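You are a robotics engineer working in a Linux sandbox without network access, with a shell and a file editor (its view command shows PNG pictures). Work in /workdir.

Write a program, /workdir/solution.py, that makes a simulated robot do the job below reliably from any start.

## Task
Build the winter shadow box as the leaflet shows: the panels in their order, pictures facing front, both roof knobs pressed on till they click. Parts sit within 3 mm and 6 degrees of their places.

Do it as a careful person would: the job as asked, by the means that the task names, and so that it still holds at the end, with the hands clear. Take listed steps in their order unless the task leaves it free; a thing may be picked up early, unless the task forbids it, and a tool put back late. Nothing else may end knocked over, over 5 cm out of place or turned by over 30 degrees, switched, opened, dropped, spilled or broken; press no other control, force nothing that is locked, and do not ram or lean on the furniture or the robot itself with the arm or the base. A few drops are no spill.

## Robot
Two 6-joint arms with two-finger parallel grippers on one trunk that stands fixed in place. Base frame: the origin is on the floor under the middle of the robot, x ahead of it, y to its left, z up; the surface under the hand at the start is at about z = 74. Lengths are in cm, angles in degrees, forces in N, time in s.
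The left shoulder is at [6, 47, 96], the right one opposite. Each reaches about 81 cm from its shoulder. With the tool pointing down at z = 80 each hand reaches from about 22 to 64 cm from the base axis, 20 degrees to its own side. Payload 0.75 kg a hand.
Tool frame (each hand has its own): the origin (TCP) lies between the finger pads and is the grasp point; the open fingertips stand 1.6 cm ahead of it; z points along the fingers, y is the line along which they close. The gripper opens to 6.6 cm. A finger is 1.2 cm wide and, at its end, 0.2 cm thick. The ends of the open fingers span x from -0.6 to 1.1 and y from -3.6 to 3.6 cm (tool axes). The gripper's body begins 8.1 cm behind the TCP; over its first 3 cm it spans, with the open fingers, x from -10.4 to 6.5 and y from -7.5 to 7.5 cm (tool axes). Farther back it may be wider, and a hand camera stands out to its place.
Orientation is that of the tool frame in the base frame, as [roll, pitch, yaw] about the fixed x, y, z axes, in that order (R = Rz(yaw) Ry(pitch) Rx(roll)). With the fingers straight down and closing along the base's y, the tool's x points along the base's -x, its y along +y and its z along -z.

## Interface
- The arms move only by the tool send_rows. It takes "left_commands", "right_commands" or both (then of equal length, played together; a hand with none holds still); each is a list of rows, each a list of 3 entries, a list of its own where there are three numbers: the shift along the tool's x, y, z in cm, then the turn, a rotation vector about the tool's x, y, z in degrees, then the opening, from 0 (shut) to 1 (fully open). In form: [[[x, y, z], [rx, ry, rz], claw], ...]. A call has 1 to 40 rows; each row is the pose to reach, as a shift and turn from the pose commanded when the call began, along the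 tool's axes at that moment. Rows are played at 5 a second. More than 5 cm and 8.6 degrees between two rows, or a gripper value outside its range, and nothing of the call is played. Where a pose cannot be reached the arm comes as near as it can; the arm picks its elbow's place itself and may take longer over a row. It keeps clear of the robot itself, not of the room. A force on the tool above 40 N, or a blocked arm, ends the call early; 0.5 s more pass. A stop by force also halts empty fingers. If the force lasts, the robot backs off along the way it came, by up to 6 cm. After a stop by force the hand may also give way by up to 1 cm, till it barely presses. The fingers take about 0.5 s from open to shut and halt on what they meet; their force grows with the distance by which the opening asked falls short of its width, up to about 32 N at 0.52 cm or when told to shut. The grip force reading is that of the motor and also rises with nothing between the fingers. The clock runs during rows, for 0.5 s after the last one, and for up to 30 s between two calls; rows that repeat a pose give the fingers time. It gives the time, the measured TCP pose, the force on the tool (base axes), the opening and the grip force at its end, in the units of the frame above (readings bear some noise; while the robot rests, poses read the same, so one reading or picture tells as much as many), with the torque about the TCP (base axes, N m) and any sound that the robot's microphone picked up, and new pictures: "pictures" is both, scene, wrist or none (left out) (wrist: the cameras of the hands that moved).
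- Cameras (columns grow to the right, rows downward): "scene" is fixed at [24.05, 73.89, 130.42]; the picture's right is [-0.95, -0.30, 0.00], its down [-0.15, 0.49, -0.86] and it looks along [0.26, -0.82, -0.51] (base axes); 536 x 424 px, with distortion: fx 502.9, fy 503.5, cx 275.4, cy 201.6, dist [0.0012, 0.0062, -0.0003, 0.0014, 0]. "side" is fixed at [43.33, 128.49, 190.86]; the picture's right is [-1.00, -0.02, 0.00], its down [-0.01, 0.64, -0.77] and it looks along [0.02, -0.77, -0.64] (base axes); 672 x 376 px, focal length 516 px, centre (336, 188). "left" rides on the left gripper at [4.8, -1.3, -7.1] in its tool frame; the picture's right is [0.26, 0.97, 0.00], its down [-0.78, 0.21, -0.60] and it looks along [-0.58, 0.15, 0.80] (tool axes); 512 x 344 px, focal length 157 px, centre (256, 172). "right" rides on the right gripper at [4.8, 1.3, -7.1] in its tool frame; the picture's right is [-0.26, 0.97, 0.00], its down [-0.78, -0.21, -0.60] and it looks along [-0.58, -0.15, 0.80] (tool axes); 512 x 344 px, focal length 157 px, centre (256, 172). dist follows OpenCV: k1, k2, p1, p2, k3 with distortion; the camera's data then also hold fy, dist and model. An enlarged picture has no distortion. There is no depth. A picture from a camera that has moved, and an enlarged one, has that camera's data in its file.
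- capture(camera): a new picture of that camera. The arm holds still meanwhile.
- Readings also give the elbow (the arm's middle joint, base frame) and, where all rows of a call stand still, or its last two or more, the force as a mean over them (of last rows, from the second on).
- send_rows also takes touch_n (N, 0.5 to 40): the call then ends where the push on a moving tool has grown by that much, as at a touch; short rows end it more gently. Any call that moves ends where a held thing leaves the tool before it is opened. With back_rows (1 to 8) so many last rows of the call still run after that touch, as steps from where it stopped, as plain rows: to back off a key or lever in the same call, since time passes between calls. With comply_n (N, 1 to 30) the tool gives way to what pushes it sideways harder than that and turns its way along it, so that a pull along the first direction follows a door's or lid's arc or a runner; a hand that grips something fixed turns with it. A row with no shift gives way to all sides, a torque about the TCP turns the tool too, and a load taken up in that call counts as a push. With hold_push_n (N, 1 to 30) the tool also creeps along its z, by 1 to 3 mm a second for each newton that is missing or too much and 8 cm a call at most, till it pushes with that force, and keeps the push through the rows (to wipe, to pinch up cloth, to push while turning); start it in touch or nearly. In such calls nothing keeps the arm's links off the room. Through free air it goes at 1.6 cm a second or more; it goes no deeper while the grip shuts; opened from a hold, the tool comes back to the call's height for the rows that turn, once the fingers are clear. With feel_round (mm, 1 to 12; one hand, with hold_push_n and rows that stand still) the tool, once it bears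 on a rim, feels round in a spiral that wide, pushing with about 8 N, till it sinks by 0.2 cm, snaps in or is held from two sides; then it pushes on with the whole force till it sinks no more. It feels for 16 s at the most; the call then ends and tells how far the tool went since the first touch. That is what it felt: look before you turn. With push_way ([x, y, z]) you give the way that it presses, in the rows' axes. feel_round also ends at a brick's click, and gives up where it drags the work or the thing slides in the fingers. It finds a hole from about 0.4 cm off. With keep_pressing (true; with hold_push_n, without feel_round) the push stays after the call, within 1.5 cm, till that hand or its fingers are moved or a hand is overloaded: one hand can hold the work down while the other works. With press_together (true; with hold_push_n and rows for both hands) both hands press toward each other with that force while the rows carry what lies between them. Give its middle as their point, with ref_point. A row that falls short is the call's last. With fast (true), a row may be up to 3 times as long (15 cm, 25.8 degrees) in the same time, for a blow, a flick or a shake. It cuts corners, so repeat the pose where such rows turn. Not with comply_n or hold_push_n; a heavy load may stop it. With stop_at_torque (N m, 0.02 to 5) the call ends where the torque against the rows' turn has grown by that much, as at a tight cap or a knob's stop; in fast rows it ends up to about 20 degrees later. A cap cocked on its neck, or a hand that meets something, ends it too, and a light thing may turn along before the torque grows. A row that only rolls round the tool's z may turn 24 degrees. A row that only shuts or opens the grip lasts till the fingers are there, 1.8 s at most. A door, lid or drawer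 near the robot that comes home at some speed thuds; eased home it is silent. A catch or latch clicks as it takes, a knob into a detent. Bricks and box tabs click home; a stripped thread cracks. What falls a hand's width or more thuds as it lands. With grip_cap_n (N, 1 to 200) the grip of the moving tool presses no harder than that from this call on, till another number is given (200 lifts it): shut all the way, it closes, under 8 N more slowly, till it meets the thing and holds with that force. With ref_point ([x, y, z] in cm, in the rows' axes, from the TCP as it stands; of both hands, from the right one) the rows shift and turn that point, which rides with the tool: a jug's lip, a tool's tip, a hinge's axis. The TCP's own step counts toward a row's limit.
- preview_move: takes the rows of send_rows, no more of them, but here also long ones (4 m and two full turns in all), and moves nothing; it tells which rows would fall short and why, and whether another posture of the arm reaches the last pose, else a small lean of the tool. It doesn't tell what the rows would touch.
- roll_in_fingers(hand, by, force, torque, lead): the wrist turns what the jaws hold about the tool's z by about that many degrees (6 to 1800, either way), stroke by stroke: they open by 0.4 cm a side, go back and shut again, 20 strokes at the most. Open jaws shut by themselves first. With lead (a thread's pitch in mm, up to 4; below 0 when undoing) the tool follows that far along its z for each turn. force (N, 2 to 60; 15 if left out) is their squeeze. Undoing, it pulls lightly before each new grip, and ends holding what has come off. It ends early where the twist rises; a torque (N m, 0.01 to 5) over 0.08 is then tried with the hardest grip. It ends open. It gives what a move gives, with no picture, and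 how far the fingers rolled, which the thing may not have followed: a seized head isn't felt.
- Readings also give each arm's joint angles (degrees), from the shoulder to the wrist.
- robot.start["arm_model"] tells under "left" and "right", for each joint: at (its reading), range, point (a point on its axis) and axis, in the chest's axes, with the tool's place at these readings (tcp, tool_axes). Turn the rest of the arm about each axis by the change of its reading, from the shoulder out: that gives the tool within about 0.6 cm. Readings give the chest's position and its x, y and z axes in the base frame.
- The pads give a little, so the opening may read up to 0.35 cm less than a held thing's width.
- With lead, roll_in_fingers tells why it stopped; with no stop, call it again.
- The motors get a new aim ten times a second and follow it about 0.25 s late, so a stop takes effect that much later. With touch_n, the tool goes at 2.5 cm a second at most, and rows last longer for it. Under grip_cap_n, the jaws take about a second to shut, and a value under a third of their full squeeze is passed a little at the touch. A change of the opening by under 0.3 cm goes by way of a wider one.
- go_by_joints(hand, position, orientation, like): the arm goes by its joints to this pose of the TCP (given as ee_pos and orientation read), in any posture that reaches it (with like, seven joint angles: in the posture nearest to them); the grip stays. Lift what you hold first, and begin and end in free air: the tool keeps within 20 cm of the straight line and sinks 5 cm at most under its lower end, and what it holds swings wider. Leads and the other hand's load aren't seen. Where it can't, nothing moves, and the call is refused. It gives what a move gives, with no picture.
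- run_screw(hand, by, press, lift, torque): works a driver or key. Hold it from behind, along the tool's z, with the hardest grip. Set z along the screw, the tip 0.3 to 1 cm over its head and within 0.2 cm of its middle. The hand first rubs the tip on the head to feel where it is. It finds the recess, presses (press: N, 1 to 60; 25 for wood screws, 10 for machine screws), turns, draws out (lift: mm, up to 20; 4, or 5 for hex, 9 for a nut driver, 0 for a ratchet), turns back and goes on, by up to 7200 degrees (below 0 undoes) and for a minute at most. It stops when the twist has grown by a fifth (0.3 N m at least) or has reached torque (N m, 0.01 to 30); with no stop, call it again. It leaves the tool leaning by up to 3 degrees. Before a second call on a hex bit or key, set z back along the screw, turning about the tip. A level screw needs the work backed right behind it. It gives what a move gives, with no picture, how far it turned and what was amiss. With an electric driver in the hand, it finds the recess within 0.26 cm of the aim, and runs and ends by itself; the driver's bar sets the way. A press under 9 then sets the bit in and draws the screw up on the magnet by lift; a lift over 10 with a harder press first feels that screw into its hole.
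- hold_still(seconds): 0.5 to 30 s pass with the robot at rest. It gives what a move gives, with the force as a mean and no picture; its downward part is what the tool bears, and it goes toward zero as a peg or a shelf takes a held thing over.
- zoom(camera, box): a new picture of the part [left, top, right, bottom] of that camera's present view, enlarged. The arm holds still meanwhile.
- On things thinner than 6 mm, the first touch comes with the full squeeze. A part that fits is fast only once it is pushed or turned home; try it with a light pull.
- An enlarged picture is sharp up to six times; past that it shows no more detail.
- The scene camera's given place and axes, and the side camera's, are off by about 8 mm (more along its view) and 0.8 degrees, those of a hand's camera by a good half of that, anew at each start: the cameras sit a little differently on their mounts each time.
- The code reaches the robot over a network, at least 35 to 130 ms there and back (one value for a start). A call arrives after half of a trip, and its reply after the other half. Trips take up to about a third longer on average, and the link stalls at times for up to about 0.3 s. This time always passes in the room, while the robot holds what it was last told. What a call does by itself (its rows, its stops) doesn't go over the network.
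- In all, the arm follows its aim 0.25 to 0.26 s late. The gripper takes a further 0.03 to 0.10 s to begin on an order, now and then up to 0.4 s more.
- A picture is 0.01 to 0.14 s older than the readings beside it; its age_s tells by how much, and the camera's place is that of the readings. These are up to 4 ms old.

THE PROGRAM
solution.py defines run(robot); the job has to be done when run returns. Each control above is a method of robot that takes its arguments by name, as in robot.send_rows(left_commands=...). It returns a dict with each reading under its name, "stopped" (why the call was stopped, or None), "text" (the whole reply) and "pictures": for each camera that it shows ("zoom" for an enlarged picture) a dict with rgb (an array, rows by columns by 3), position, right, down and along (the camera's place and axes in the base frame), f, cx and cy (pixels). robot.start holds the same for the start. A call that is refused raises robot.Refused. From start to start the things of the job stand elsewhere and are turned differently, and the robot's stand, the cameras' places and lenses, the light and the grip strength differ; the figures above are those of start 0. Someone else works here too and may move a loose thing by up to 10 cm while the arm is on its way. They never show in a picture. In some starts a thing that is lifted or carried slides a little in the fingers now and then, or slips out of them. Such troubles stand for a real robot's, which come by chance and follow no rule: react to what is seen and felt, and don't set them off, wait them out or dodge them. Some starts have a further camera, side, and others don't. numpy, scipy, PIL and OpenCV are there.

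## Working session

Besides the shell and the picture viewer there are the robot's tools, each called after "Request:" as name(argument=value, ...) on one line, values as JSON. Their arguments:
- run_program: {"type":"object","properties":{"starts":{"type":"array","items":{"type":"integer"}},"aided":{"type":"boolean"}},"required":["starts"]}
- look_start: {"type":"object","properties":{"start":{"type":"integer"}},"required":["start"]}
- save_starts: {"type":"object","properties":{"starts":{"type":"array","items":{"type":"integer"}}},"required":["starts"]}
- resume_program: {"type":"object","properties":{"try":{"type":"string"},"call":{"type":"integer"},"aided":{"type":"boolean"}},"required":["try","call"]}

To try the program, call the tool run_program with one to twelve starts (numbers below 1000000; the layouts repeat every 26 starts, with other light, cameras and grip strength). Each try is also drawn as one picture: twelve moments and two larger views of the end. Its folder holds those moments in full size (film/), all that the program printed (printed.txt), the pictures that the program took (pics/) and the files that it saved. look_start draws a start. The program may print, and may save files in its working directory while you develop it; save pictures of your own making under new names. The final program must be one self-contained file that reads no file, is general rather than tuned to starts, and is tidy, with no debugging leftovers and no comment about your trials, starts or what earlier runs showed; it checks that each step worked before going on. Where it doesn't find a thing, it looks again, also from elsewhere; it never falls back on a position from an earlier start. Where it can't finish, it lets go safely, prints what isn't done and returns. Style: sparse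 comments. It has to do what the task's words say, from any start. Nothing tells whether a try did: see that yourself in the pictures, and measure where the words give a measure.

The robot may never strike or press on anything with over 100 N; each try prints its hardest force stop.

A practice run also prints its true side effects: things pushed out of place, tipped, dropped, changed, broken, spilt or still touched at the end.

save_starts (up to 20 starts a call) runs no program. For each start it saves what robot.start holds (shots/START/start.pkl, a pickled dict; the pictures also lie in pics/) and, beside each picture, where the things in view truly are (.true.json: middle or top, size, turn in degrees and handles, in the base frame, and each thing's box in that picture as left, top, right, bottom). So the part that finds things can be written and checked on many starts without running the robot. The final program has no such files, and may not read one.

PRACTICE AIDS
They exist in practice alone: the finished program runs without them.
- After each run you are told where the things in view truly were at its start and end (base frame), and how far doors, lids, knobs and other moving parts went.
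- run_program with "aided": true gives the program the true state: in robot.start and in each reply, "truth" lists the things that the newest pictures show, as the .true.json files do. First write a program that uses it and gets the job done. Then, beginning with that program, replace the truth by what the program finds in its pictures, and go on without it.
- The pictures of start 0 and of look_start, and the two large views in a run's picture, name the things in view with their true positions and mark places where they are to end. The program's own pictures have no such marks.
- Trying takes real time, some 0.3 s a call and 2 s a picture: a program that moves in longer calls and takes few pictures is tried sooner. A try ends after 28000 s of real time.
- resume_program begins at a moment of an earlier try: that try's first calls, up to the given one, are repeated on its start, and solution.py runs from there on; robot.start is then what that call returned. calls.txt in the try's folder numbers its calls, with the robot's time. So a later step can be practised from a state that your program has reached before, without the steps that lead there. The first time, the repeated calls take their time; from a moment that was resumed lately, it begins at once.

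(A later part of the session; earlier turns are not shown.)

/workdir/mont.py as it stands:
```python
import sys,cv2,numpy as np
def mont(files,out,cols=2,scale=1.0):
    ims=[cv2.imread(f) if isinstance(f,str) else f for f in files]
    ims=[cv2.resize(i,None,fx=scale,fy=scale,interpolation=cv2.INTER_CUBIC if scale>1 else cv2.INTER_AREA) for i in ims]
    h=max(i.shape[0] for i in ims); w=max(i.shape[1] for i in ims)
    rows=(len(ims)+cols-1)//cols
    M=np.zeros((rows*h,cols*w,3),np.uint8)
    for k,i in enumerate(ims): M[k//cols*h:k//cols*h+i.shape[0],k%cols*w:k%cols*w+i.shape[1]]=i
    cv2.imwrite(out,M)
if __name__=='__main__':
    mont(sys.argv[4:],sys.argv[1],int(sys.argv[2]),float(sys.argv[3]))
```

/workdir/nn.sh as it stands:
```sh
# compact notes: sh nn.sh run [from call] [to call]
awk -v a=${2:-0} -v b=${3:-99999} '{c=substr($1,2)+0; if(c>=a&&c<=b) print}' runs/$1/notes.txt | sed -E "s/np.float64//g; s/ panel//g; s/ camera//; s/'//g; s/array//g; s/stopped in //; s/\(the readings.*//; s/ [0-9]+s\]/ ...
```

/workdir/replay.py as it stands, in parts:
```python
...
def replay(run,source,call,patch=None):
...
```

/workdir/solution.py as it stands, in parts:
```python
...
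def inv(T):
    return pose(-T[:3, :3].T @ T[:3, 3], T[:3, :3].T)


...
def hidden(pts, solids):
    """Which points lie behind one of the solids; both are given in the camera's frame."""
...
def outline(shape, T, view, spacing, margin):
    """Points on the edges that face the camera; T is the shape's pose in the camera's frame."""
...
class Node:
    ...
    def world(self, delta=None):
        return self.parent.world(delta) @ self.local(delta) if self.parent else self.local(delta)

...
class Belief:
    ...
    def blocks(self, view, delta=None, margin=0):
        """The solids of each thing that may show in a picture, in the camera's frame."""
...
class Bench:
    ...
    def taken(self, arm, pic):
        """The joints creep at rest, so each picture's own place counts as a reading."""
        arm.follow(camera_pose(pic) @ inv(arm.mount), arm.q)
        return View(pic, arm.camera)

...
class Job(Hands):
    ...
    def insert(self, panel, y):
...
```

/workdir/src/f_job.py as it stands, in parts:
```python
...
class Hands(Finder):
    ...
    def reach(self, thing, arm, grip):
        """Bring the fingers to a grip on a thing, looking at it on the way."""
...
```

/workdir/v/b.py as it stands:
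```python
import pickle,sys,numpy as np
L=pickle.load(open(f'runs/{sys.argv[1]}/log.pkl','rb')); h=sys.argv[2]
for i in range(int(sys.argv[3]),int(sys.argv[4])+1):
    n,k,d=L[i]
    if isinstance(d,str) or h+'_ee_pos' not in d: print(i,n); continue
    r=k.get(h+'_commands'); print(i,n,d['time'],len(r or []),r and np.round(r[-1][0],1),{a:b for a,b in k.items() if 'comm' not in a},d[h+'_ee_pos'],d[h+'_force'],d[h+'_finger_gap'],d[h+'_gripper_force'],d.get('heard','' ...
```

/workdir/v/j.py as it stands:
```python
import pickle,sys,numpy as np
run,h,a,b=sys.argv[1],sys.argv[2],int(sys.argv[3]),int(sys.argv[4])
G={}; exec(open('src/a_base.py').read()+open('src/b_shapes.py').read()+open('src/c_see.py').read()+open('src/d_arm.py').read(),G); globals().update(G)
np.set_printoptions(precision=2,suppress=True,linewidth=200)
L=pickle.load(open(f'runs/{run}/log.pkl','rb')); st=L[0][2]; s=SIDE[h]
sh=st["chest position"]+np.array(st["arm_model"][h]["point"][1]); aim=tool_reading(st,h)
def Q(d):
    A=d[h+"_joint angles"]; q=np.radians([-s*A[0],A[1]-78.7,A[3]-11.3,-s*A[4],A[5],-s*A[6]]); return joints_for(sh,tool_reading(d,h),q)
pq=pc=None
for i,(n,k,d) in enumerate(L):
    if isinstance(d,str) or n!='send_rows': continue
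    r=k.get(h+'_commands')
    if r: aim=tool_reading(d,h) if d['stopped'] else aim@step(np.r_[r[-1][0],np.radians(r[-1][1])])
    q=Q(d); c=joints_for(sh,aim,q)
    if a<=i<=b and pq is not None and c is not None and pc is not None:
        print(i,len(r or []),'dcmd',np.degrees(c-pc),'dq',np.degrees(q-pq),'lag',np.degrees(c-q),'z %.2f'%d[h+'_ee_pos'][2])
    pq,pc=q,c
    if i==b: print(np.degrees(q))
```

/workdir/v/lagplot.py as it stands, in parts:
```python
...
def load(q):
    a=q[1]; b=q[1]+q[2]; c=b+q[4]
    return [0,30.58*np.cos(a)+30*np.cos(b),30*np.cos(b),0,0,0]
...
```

```bash
cd /workdir && python3 - <<'E'
import pickle,glob
L=pickle.load(open('runs/016_start81/log.pkl','rb'))
print(L[436][2].keys()); print(L[436][2]['text'][:400]); print(L[435][2]['text'][:900])
E
for r in runs/016_* runs/015_*; do grep -B1 -A1 "SOUND heard snap" $r/notes.txt | grep -v SOUND | grep press | sed 's/\[[0-9]* [0-9]*s\]//' | awk '{printf "%s;", $0} END {print ""}' | tr -s ' ' | cut -c1-260; done | head -12
```

```text
dict_keys(['stopped', 'text', '3.09 times; it has an f, cx and cy of its own', 'truth', 'pictures'])
3.09 times; it has an f, cx and cy of its own
time: 832.0
left_ee_pos: [37.49, 7.77, 91.18]
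left_orientation: [174.2, -70.9, -118.8]
left_force: [-3.9, 2.0, 1.3]
left_torque: [0.1, -0.11, 0.03]
left_finger_gap: 6.6
left_gripper_force: 0.0
left_joint angles: [29.3, 40.5, 0.0, 84.7, 71.2, 83.6, 56.9]
left_elbow: [26.87, 35.19, 115.0]
right_ee_pos: [27.22, -6.54, 88.58]
right_orientation: [-179.1, -3.3, -118.0]
right_force: [-0.1, 1.5, 6.7]
right_torque: [-0.25, 0.17, -0.05]
right_finger_gap: 1.7
right_gripper_force: 23.9
right_joint angles: [62.7, 27.4, 0.0, 84.9, -0.9, 71.1, 1.0]
right_elbow: [14.71, -30.0, 119.91]
right joints allow a turn about the tool's z of: [170.0, -170.0]
chest position: [-0.0, -0.0, 95.99]
chest axes: [[1.0, 0.0, 0.0001], [0.0, 1.0, 0.0], [-0.0001, 0.0, 1.0]]
 press 0.0 [ 0.02 -0.02 -1.35] [0.1 0.1 5.1] ; press 0.0 [ 0.03 0.04 -1.42] [0.9 0.6 7.2] snap; press 0.0 [-0. -0.04 -1.16] [-0.1 -1.4 4.7] ; press 0.0 [ 0.01 -0.06 -1.48] [3.4 2.7 7.2] snap;

 press 0.0 [-0.03 0.01 -1.36] [0.2 0.4 5.2] ; press 0.0 [ 0.01 0.02 -1.47] [0. 0.1 8.3] snap; press 0.0 [-0. 0.01 -1.37] [0.5 0.6 6.6] ; press 0.0 [ 0.01 -0.02 -1.51] [ 1.5 0.1 11.3] snap;

 press 0.0 [-0. 0.04 -1.44] [1.6 3.6 6.2] ; press 0.0 [-0. 0.02 -1.35] [0.1 0.1 6.3] ; press 0.0 [-0.03 -0.01 -1.49] [ 0. 0.3 11.9] snap;
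 press 0.0 [-0.01 0.02 -1.34] [ 0.8 -1.6 5.5] ; press 0.0 [ 0.01 0.04 -1.46] [ 2.9 3.4 10.7] snap; press 0 [ 0.05 -0.01 -0.38] [0.9 2.3 5.3] ; press 0.0 [ 0. 0.06 -0.56] [-1.4 -3.6 6. ] snap;

 press 0.0 [ 0. -0.05 -1.21] [-0.3 -1.1 3.7] ; press 0.0 [-0.01 -0.01 -1.46] [3.5 7.9 9.5] snap; press 0.0 [-0.02 -0.01 -1.19] [2. 3.8 5.7] ; press 0.0 [-0.03 -0.03 -1.46] [2.7 3.9 9. ] snap;
 press 0.0 [-0.03 0.03 -1.38] [-1.4 -1.6 6. ] ; press 0.0 [-0.06 0. -1.32] [-2.9 -3.2 4.1] ; press 0.0 [-0.06 0. -1.54] [-0.5 -0.2 11.8] snap;
 press 0.0 [ 0.03 -0.01 -1.17] [1.8 3.4 6.5] ; press 0.0 [ 0. -0.06 -1.5 ] [-1.9 -5. 3.3] snap; press 0.0 [-0.02 -0.01 -1.29] [1.7 2.3 6.3] ; press 0.0 [-0.02 -0.05 -1.54] [ 3.1 3.4 12.5] snap;
 press 1.5 [ 0.02 0.01 -1.3 ] [ 4.1 11.3 5.7] ; press 1.5 [-0.01 0.01 -1.46] [ 1.6 4. 11. ] snap; press 0.0 [-0.01 -0.02 -1.33] [1.3 5.2 6. ] ; press 0.0 [-0.03 0.04 -1.52] [ 0.2 2.5 10.7] snap;
 press 0.0 [-0.03 0.05 -1.3 ] [0.9 3.3 7.5] ; press 0.0 [-0.01 0.11 -1.42] [ 4.5 11.7 13.1] snap; press 0.0 [ 0.03 0. -1.38] [1. 3.3 7.7] ; press 0.0 [-0.01 -0.02 -1.48] [ 3. 5. 12.8] snap;
```

```bash
cd /workdir && python3 mont.py v/m.png 3 1 runs/016_start81/o0436.jpg runs/016_start81/o0437.jpg runs/016_start81/o0464.jpg runs/016_start81/o0465.jpg runs/016_start73/o0485.jpg runs/016_start73/o0486.jpg
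```

```text
(no output)
```

View /workdir/v/m.png

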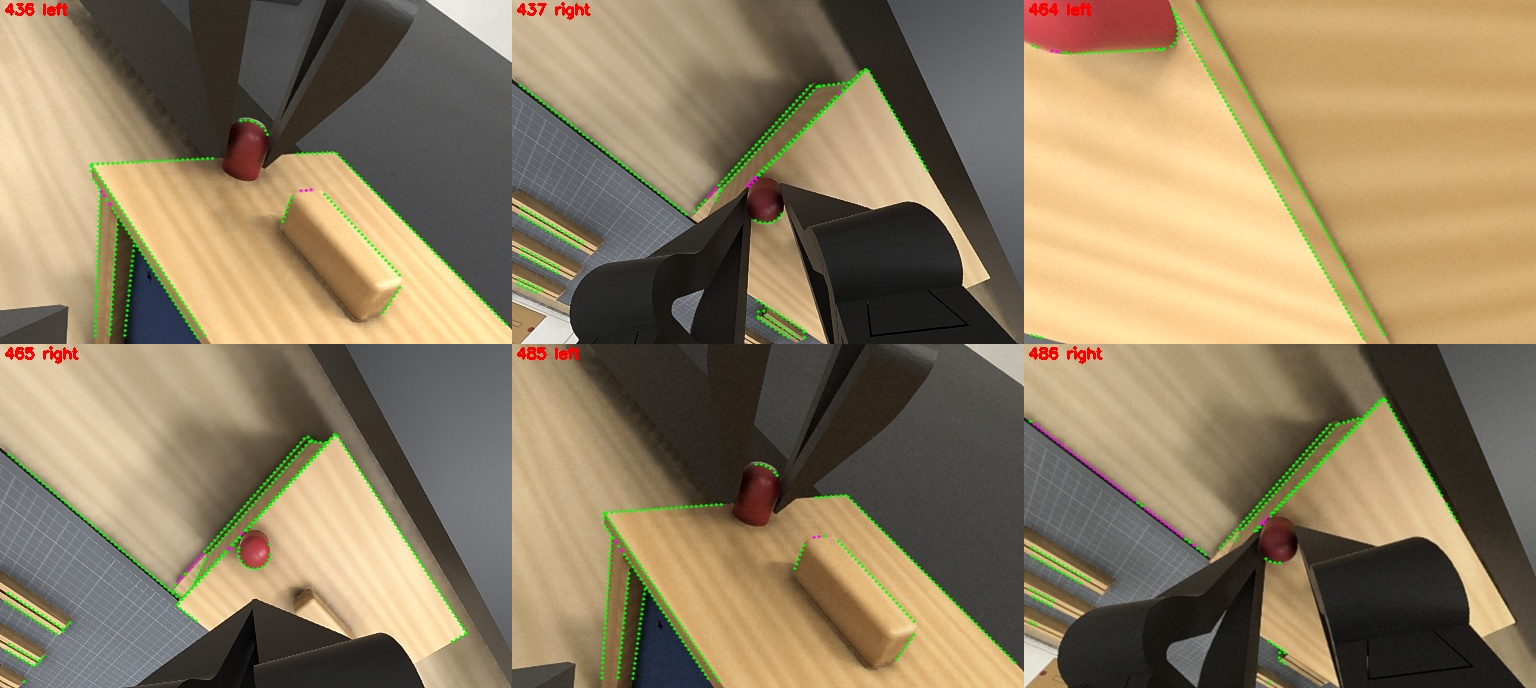

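```bash
cd /workdir && cp solution.py runs/016_solution.py && cat > v/r1.py <<'E'
import sys; sys.path.insert(0,'/workdir')
from replay import *
G,b,d,k=replay('016_start73','/workdir/runs/016_solution.py',485)
globals().update({k:v for k,v in G.items() if not k.startswith('__')})
view=b.taken(b.left,d['pictures']['zoom']); knob=b.right.held
back=inv(view.camera.world()); S=outline(knob.shape,back@knob.world(),view,5,-5); print(len(S['uv']))
for n,p in b.belief.blocks(view).items():
    if len(p): print(n.name,[int(hidden(S['pts'],p[i:i+1]-(0,0,0,n.shape.blur)).sum()) for i in range(len(p))])
print(knob.T, inv(b.frame.world())@knob.world())
E
time python3 v/r1.py
```

```text
DIVERGED 486 zoom send_rows
36
left [0]
right [9, 0, 0, 11, 0, 0]
frame [0, 0, 0, 0]
roof [1, 0]
sky panel [0]
mountain panel [0]
tower panel [0]
cottage panel [0]
fir panel [0]
snowman panel [0]
arch panel [0]
knob [2, 4, 23, 15]
[[ 1.   -0.    0.06  0.47]
 [-0.   -1.    0.   -0.01]
 [ 0.06 -0.   -1.    2.21]
 [ 0.    0.    0.    1.  ]] [[ 0.86  0.5  -0.    7.08]
 [-0.5   0.86 -0.01 -2.58]
 [-0.    0.01  1.   12.43]
 [ 0.    0.    0.    1.  ]]
real	2m33.689s
user	4m0.992s
sys	0m1.445s
```

```bash
cd /workdir
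ls runs/016_start83/film runs/016_start83/pics | head -40; W=150 sh nn.sh 016_start102 104 160 | grep -v "cand\|fit " | head -32
```

```text
runs/016_start83/film:
00_0s.png
01_36s.png
02_71s.png
03_102s.png
04_130s.png
05_163s.png
06_199s.png
07_255s.png
08_318s.png
09_393s.png
10_488s.png
11_595s.png

runs/016_start83/pics:
000_left.json
000_left.png
000_right.json
000_right.png
000_scene.json
000_scene.png
000_side.json
000_side.png
002_left.json
002_left.png
004_left.json
004_left.png
005_zoom.json
005_zoom.png
006_left.json
006_left.png
007_left.json
007_left.png
008_zoom.json
008_zoom.png
011_right.json
011_right.png
012_right.json
012_right.png
013_zoom.json
 107 look right {frame .87 tea light .77} MISSED fir board 
 108 look left {frame .86 tea light .93} MISSED board 
 108 placed tea light .03 0. .14 -.35 .49 -0. | 37.1 4.1 77.8 -46 T 36.8 4.6 77.6 65.0 0 | 30.5 .3 80.7 -91 T 30.2 .6 80.7 -90.0 0 
 108 CHECKPOINT
 108 CHECKPOINT
 108 choose tea light left 2.5 -.84 0. 2.31 .28 -0. -.96 0 -20. -35. 72. 14. 41. 152. 
 111 look left {} MISSED tea light board 
 112 look left {} MISSED tea light board 
 112 TROUBLE the tea light is not where it was
 114 look left {} MISSED tower sky arch board 
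 114 found tea light | 65.1 31.5 76.2 0 T 64.5 32.4 76.4 146.0 0 
 114 choose tea light left 2.5 -.84 0. 2.31 .28 -0. -.96 0 -17. -25. 51. 9. 50. 159. 
 116 look left {board .77 tea light .93} 
 118 look left {board .83 tea light .94} 
 120 reach tea light .01 -.05 .02 
 121 gap 3.54 -12.82 3.22 3.7 20.7
 122 rise 2.3 -.01 .09 2.42 .9 -.9 -8.1 3.54
 124 watch 35 35 34
 126 look right {frame .82 tea light .63} MISSED fir board 
 127 look left {frame .87 tea light .79} MISSED board 
 127 sink -.33 .65 3.72 | 37.5 -3.5 81.4 -108 T 37.3 -3.1 81.2 41.0 2 | 30.5 .2 80.8 -91 T 30.2 .6 80.7 -90.0 0 
 129 align 0 -.33 .65 2.89 -> -.24 .14 -.18 
 130 look right {frame .84 tea light .58} MISSED fir board 
 131 look left {frame .88 tea light .84} MISSED board 
 131 sink -.31 .18 .64 | 37.1 -3.6 78.3 -106 T 36.9 -3.1 78.1 43.0 2 | 30.5 .2 80.8 -91 T 30.2 .6 80.7 -90.0 0 
 141 align 4 -.31 .18 -.19 -> .01 .08 .01 
 142 press 0 .04 -.06 -.2 3.6 -3.2 4.7 
 143 press 0 -.07 -.05 -.43 -1.3 3. 3.3 
 144 press 0 -.08 -.06 -.61 -7.9 10.4 3.4 
 145 press 0 -.08 -.03 -.67 -3. 3.7 5.9 
 146 press 1 -.04 -.04 -.69 .5 -.9 8.3 
 147 sunk .05 -.04 .13 -2. 1.7 3.9 
```

View /workdir/runs/016_start83/film.png

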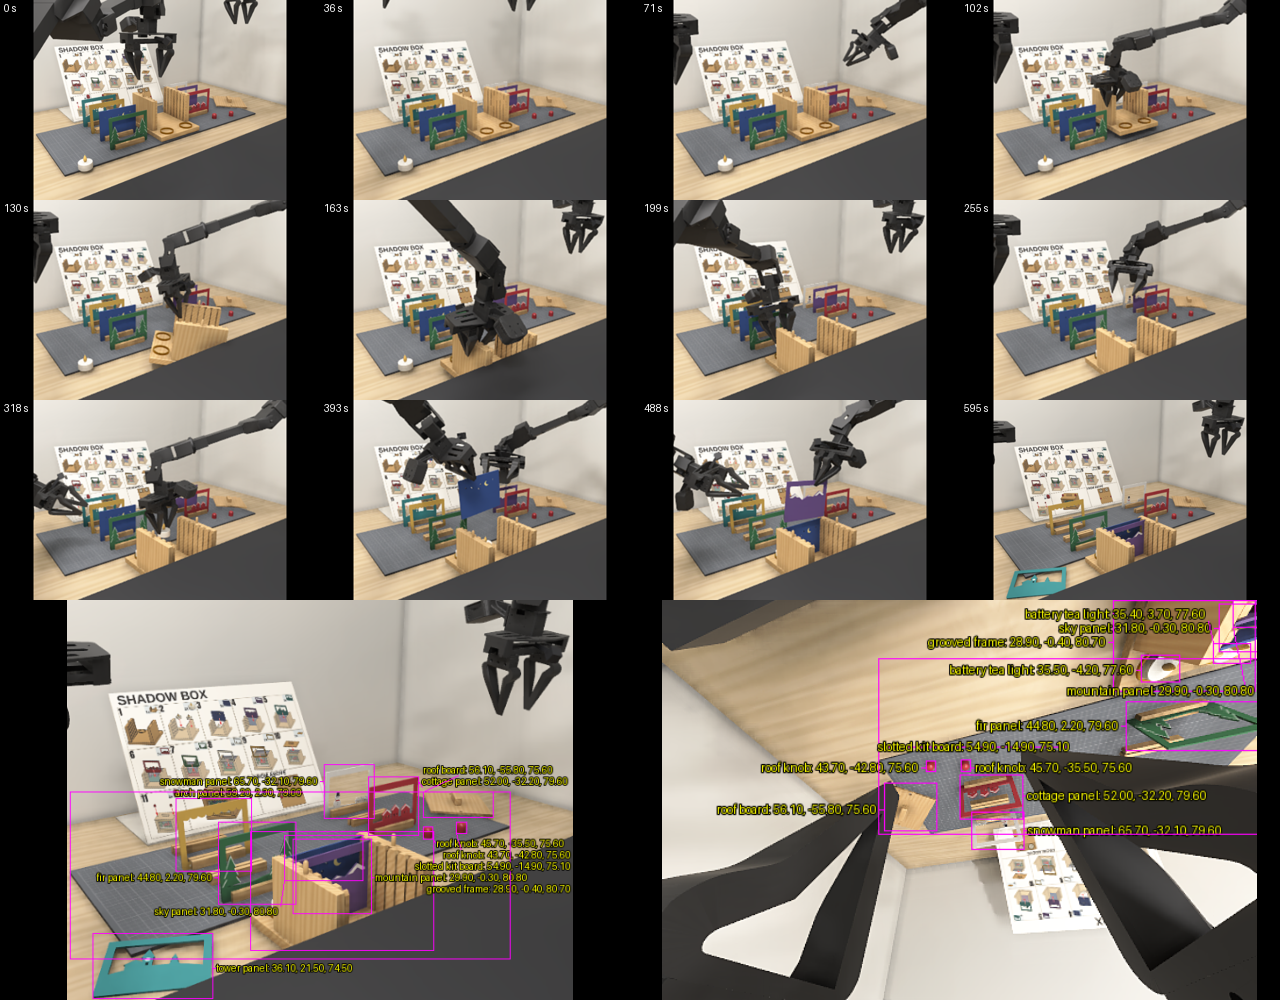

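```bash
cd /workdir && python3 v/b.py 016_start67 left 94 99; python3 - <<'E'
import pickle
L=pickle.load(open('runs/016_start67/log.pkl','rb'))
for i in (100,109): print([t for t in L[i][2]['truth'] if 'light' in t['name']])
E
python3 mont.py v/m.png 3 1 runs/016_start67/o0100.jpg runs/016_start67/o0103.jpg runs/016_start67/o0109.jpg; grep -l "left the tool" runs/*/notes.txt; grep -h -B3 "left the tool" runs/01[0-5]*/notes.txt | cut -c1-150
```

```text
94 send_rows 211.5 3 [0. 0. 0.] {} [63.37, 37.43, 76.94] [-6.3, 0.0, 0.2] 3.52 27.8  
95 send_rows 213.6 7 [-0.7 -0.  -2.5] {} [63.35, 37.41, 79.31] [0.3, -0.6, -8.0] 3.52 28.0  
96 send_rows 219.9 27 [-12.3 -47.1   3.3] {} [38.0, -3.32, 82.31] [5.7, -6.0, -2.5] 0.0 19.5  stopped in row 27 (left hand): the held thing left the tool; the commanded pose is now the measured one
97 send_rows 220.9 2 [ 0.3 -0.   0.4] {} [38.19, -3.16, 82.13] [13.7, -15.9, -0.5] 0.0 20.0  
98 send_rows 223.2 3 [0. 0. 0.] {} [38.08, -3.08, 82.11] [-12.4, 15.6, -1.2] 2.99 0.0  
99 send_rows 225.3 7 [-1.2  0.5 -8.8] {} [38.61, -2.18, 89.4] [-1.1, 1.6, -8.3] 2.99 0.0  
[{'name': 'battery tea light', 'centre': [37.8, 4.3, 77.6], 'size': [3.7, 3.7, 3.7], 'yaw': -57.0, 'tilt': 0, 'foot_top_z': [75.8, 79.5]}, {'name': 'battery tea light', 'centre': [33.7, 3.4, 77.1], 'size': [3.7, 3.7, 3.7], 'yaw': -173.0, 'tilt': 133, 'foot_top_z': [73.9, 80.3]}]
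[{'name': 'battery tea light', 'centre': [37.8, 4.3, 77.6], 'size': [3.7, 3.7, 3.7], 'yaw': -57.0, 'tilt': 0, 'foot_top_z': [75.8, 79.5]}, {'name': 'battery tea light', 'centre': [33.7, 3.4, 77.1], 'size': [3.7, 3.7, 3.7], 'yaw': -173.0, 'tilt': 133, 'foot_top_z': [73.9, 80.3]}]
runs/011_start3/notes.txt
runs/011_start8/notes.txt
runs/012_start3/notes.txt
runs/016_start67/notes.txt
[170 337s] gap 0.92 [-4.14  1.9   2.87] 9.2
[171 340s] lift None [ 3.4  0.  -9.2] 0.87
[172 341s] snug 0.87
[173 342s] STOP stopped in row 5 (left hand): the held thing left the tool; the commanded pose is now the measured one
--
[168 315s]   look left camera {'board': 0.81, 'tower panel': 0.8, 'snowman panel': 0.74, 'arch panel': 0.97} 
[174 322s] take tower panel off [-0.04  0.24  0.12  0.39  0.02  0.15]
[175 325s] gap 0.82 [-0.55  0.01 -3.85] 7.8
[176 328s] STOP stopped in row 9 (left hand): the held thing left the tool; the commanded pose is now the measured one
[176 328s] lift stopped in row 9 (left hand): the held thing left the tool; the commanded pose is now the measured one [ 0.5 -0.1 -0.3] 0.0
--
[149 300s] take cottage panel off [ 0.1   0.11 -0.07  0.07 -0.17 -0.16]
[150 302s] gap 0.67 [-6.55 -3.15  4.22] 16.5
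[160 316s] ASKEW cottage -24 cap 16 z 8.9 0.0:0.67 0.0:0.67 0.5:0.62 1.1:0.62 1.6:0.64 2.0:0.59 2.4:0.50 3.4:0.17 end 0.17 (array([ 0.21, -0.03, -0.27
[161 319s] STOP stopped in row 9 (right hand): the held thing left the tool; the commanded pose is now the measured one
--
[211 433s]   look left camera {'board': 0.86, 'frame': 0.76, 'tower panel': 0.94, 'arch panel': 0.69} 
[212 436s] take arch panel off [-0.04  0.05  0.04  0.53  0.09  0.05]
[213 437s] gap 0.7 [-7.17  2.54  3.92] 17.7
[214 439s] STOP stopped in row 6 (left hand): the held thing left the tool; the commanded pose is now the measured one
```

View /workdir/v/m.png

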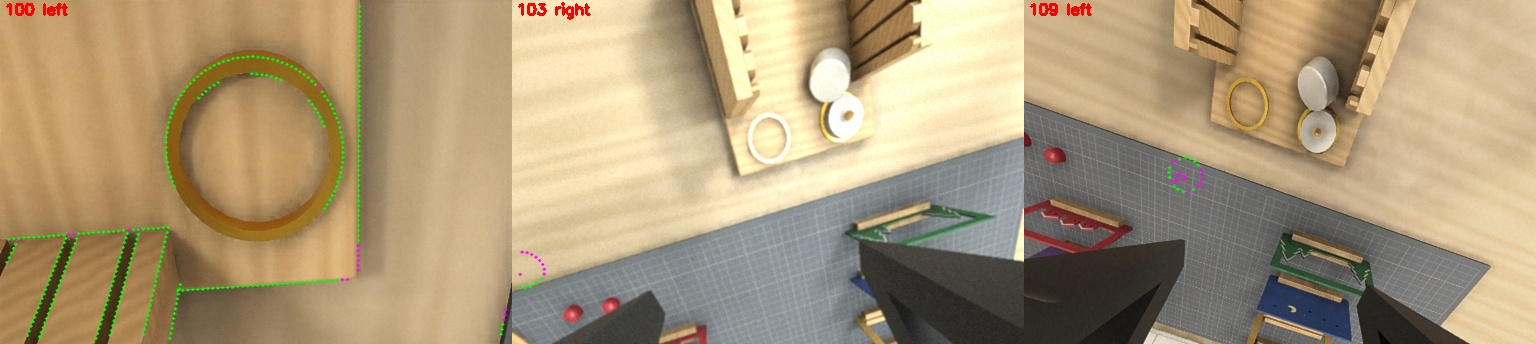

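```bash
cd /workdir && W=150 sh nn.sh 016_start89 70 100 | grep -v "cand\|fit \|STOP" | head -22; python3 v/j.py 016_start89 right 80 91 | cut -c1-170
```

```text
 70 look left {tea light .9} 
 70 CHECKPOINT
 70 frame way -.35 -.26 3.55 3.54 
 70 choose frame right 2.8 -6.8 -5.83 8.83 0. .71 -.71 0 51. -22. 42. -43. 45. -109. 
 70 carry 20 30. 0. -90
 73 look right {board .76 frame .79 mountain .86 tower .91 snowman .71 arch .6} 
 75 look right {board .8 frame .79 tower .92 arch .81} 
 77 reach frame -.06 .07 -.04 
 78 gap 1.77 -13.75 -16.82 3.17 32.6
 79 carried .21 -.47 -1.56 -1.08 -.83 -.08 17.8 22.4 -12.6 1.77
 80 carried .25 -.49 -1.52 -1.19 -.83 -.09 15.2 20.4 -14.1 1.77
 81 carried .32 -.52 -1.46 -1.18 -.69 -.37 10.1 13.5 -16.7 1.77
 83 carried 1.27 6.39 -1.46 -1.21 -.55 -.91 -16.4 -18.9 -.1 1.77
 85 carried 2.15 12.62 -1.46 -.76 -.41 -.81 -14. -17.5 1.3 1.77
 87 carried 2.94 18.69 -1.39 -.2 -.43 -.67 -14.4 -16. .7 1.77
 89 carried 3.88 23.87 -1.36 .07 -.6 -.71 -9.8 -14.9 .4 1.77
 91 carried -.47 .76 1.51 .78 2.35 .18 -1.7 -21.4 -2.5 1.77
 97 look right {board .71 frame .78} MISSED fir 
 97 frame | 31.1 1. 80.6 -90 T 30.8 1.3 80.7 -90.0 0 
 97 CHECKPOINT
 97 choose tea light right 3.3 -.1 .28 2.59 .14 -.4 -.91 0 20. -57. 120. 49. 36. -131. 
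 99 look right {tea light .75} 
80 3 dcmd [-0.06 -0.9   0.08 -0.45 -0.47  0.03] dq [-0.04 -0.08  0.01  0.19  0.06 -0.19] lag [-0.25 -4.22  0.53 -0.9  -0.46  0.03] z 83.23
81 3 dcmd [-0.04 -0.85  0.08 -0.22 -0.1   0.4 ] dq [-0.03 -0.13  0.11 -0.02  0.05  0.29] lag [-0.26 -4.95  0.49 -1.1  -0.61  0.15] z 83.30
82 10 dcmd [0.52 4.46 0.45 0.73 0.68 0.9 ] dq [ 0.26 -0.49  0.94 -0.38  0.07  1.04] lag [0. 0. 0. 0. 0. 0.] z 83.29
83 10 dcmd [ 0.43 -1.27  2.51 -1.14 -0.57  1.85] dq [ 0.43 -1.27  2.51 -1.14 -0.57  1.85] lag [-0.  0.  0.  0.  0.  0.] z 83.32
84 17 dcmd [ 0.59 -1.53  3.12 -1.55 -0.79  2.37] dq [ 0.59 -1.53  3.12 -1.55 -0.79  2.37] lag [ 0.  0.  0.  0. -0.  0.] z 83.33
85 17 dcmd [ 0.74 -1.63  3.47 -1.9  -1.    2.81] dq [ 0.74 -1.63  3.47 -1.9  -1.    2.81] lag [0. 0. 0. 0. 0. 0.] z 83.29
86 24 dcmd [ 0.81 -1.5   3.11 -1.82 -0.7   2.64] dq [ 0.81 -1.5   3.11 -1.82 -0.7   2.64] lag [0. 0. 0. 0. 0. 0.] z 83.30
87 23 dcmd [ 0.83 -1.33  2.82 -1.81 -0.38  2.68] dq [ 0.83 -1.33  2.82 -1.81 -0.38  2.68] lag [0. 0. 0. 0. 0. 0.] z 83.29
88 30 dcmd [ 0.85 -1.41  2.91 -1.54 -0.27  2.46] dq [ 0.85 -1.41  2.91 -1.54 -0.27  2.46] lag [-0. -0.  0.  0.  0.  0.] z 83.26
89 27 dcmd [ 1.53 -2.01  4.09 -2.23 -0.05  3.86] dq [ 1.53 -2.01  4.09 -2.23 -0.05  3.86] lag [0. 0. 0. 0. 0. 0.] z 83.26
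90 35 dcmd [10.52 -5.41 10.97 -3.09  4.92 13.09] dq [10.52 -5.41 10.97 -3.09  4.92 13.09] lag [ 0.  0.  0.  0. -0.  0.] z 83.05
91 18 dcmd [ 18.02   7.19 -21.72   9.46  22.25   2.9 ] dq [ 17.47   6.67 -19.77   8.81  20.87   3.95] lag [ 0.54  0.52 -1.95  0.64  1.39 -1.05] z 86.26
[ 84.41 -32.85  56.21 -47.4   68.3  -74.63]
```

```bash
cd /workdir && grep -n "restore" -r src/*.py *.py *.sh v/*.py | head; ls runs | grep -i "from\|res" | head; ls runs | head -50 | tr '\n' ' '; head -5 runs/016_start83/calls.txt | cut -c1-160; sed -n 273,276p runs/016_start83/calls.txt | cut -c1-100; ls runs/016_start83/ck*
```

```text
src/rec.py:62:def restore(b, S, call):
solution.py:1915:def restore(b, S, call):
v/sol012.py:1607:def restore(b, S, call):
002_start1 004_start0 005_start13 005_start19 005_start24 005_start8 006_start0 006_start19 007_start19 008_start2 009_start2 010_start2 010_start3 010_start4 011_start11 011_start16 011_start21 011_start22 011_start3 011_start5 011_start52 011_start8 012_start13 012_start2 012_start3 012_start4 013_start10 013_start11 013_start15 013_start23 013_start24 013_start42 013_start5 013_start8 014_start11 014_start15 014_start16 014_start21 014_start3 014_start5 014_start52 014_start8 015_start55 015_start57 015_start60 015_start63 015_start64 015_start66 015_start67 015_start68 1 4.1 s send_rows
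2 5.3 s send_rows
3 6.4 s send_rows
4 6.5 s zoom
5 8.3 s send_rows
273 510.6 s zoom
274 515.8 s send_rows
275 519.1 s send_rows
276 519.2 s zoom
runs/016_start83/ck0.pkl
runs/016_start83/ck127.pkl
runs/016_start83/ck186.pkl
runs/016_start83/ck217.pkl
runs/016_start83/ck273.pkl
runs/016_start83/ck28.pkl
runs/016_start83/ck77.pkl
```

```bash
cd /workdir && for r in runs/015_* runs/016_*; do echo -n "$(basename $r | cut -c3-): "; grep " look" $r/notes.txt | awk '{m=($0 ~ /MISSED.*board/); s=($0 ~ /board.: /); if(m){n++; c++; if(c==2) d++} else if(s) c=0} END {printf "%d/%d  ", n, d}'; done; echo; grep -h "MISSED" runs/015_*/notes.txt runs/016_start{63,73,86,89,93,94,97,101}/notes.txt | sed 's/.*MISSED//' | tr -d "[]'" | tr ',' '\n' | sed 's/^ *//; s/ *$//' | sort | uniq -c | sort -rn; grep -c " look" runs/016_start86/notes.txt
```

```text
5_start55: 0/0  5_start57: 2/0  5_start60: 0/0  5_start63: 0/0  5_start64: 1/0  5_start66: 2/1  5_start67: 32/1  5_start68: 5/0  5_start73: 2/0  5_start75: 3/1  5_start76: 1/0  5_start78: 2/0  6_solution.py: 0/0  6_start101: 3/0  6_start102: 33/2  6_start63: 0/0  6_start67: 1/0  6_start73: 1/0  6_start81: 0/0  6_start83: 1/0  6_start86: 0/0  6_start89: 0/0  6_start93: 1/0  6_start94: 5/1  6_start97: 1/0  
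    214 sky panel
     61 board
     42 fir panel
     20 tea light
     13 knob
      7 roof
      7 frame
      2 mountain panel
      1 tower panel
      1 arch panel
133grep: runs/016_solution.py/notes.txt: Not a directory
```

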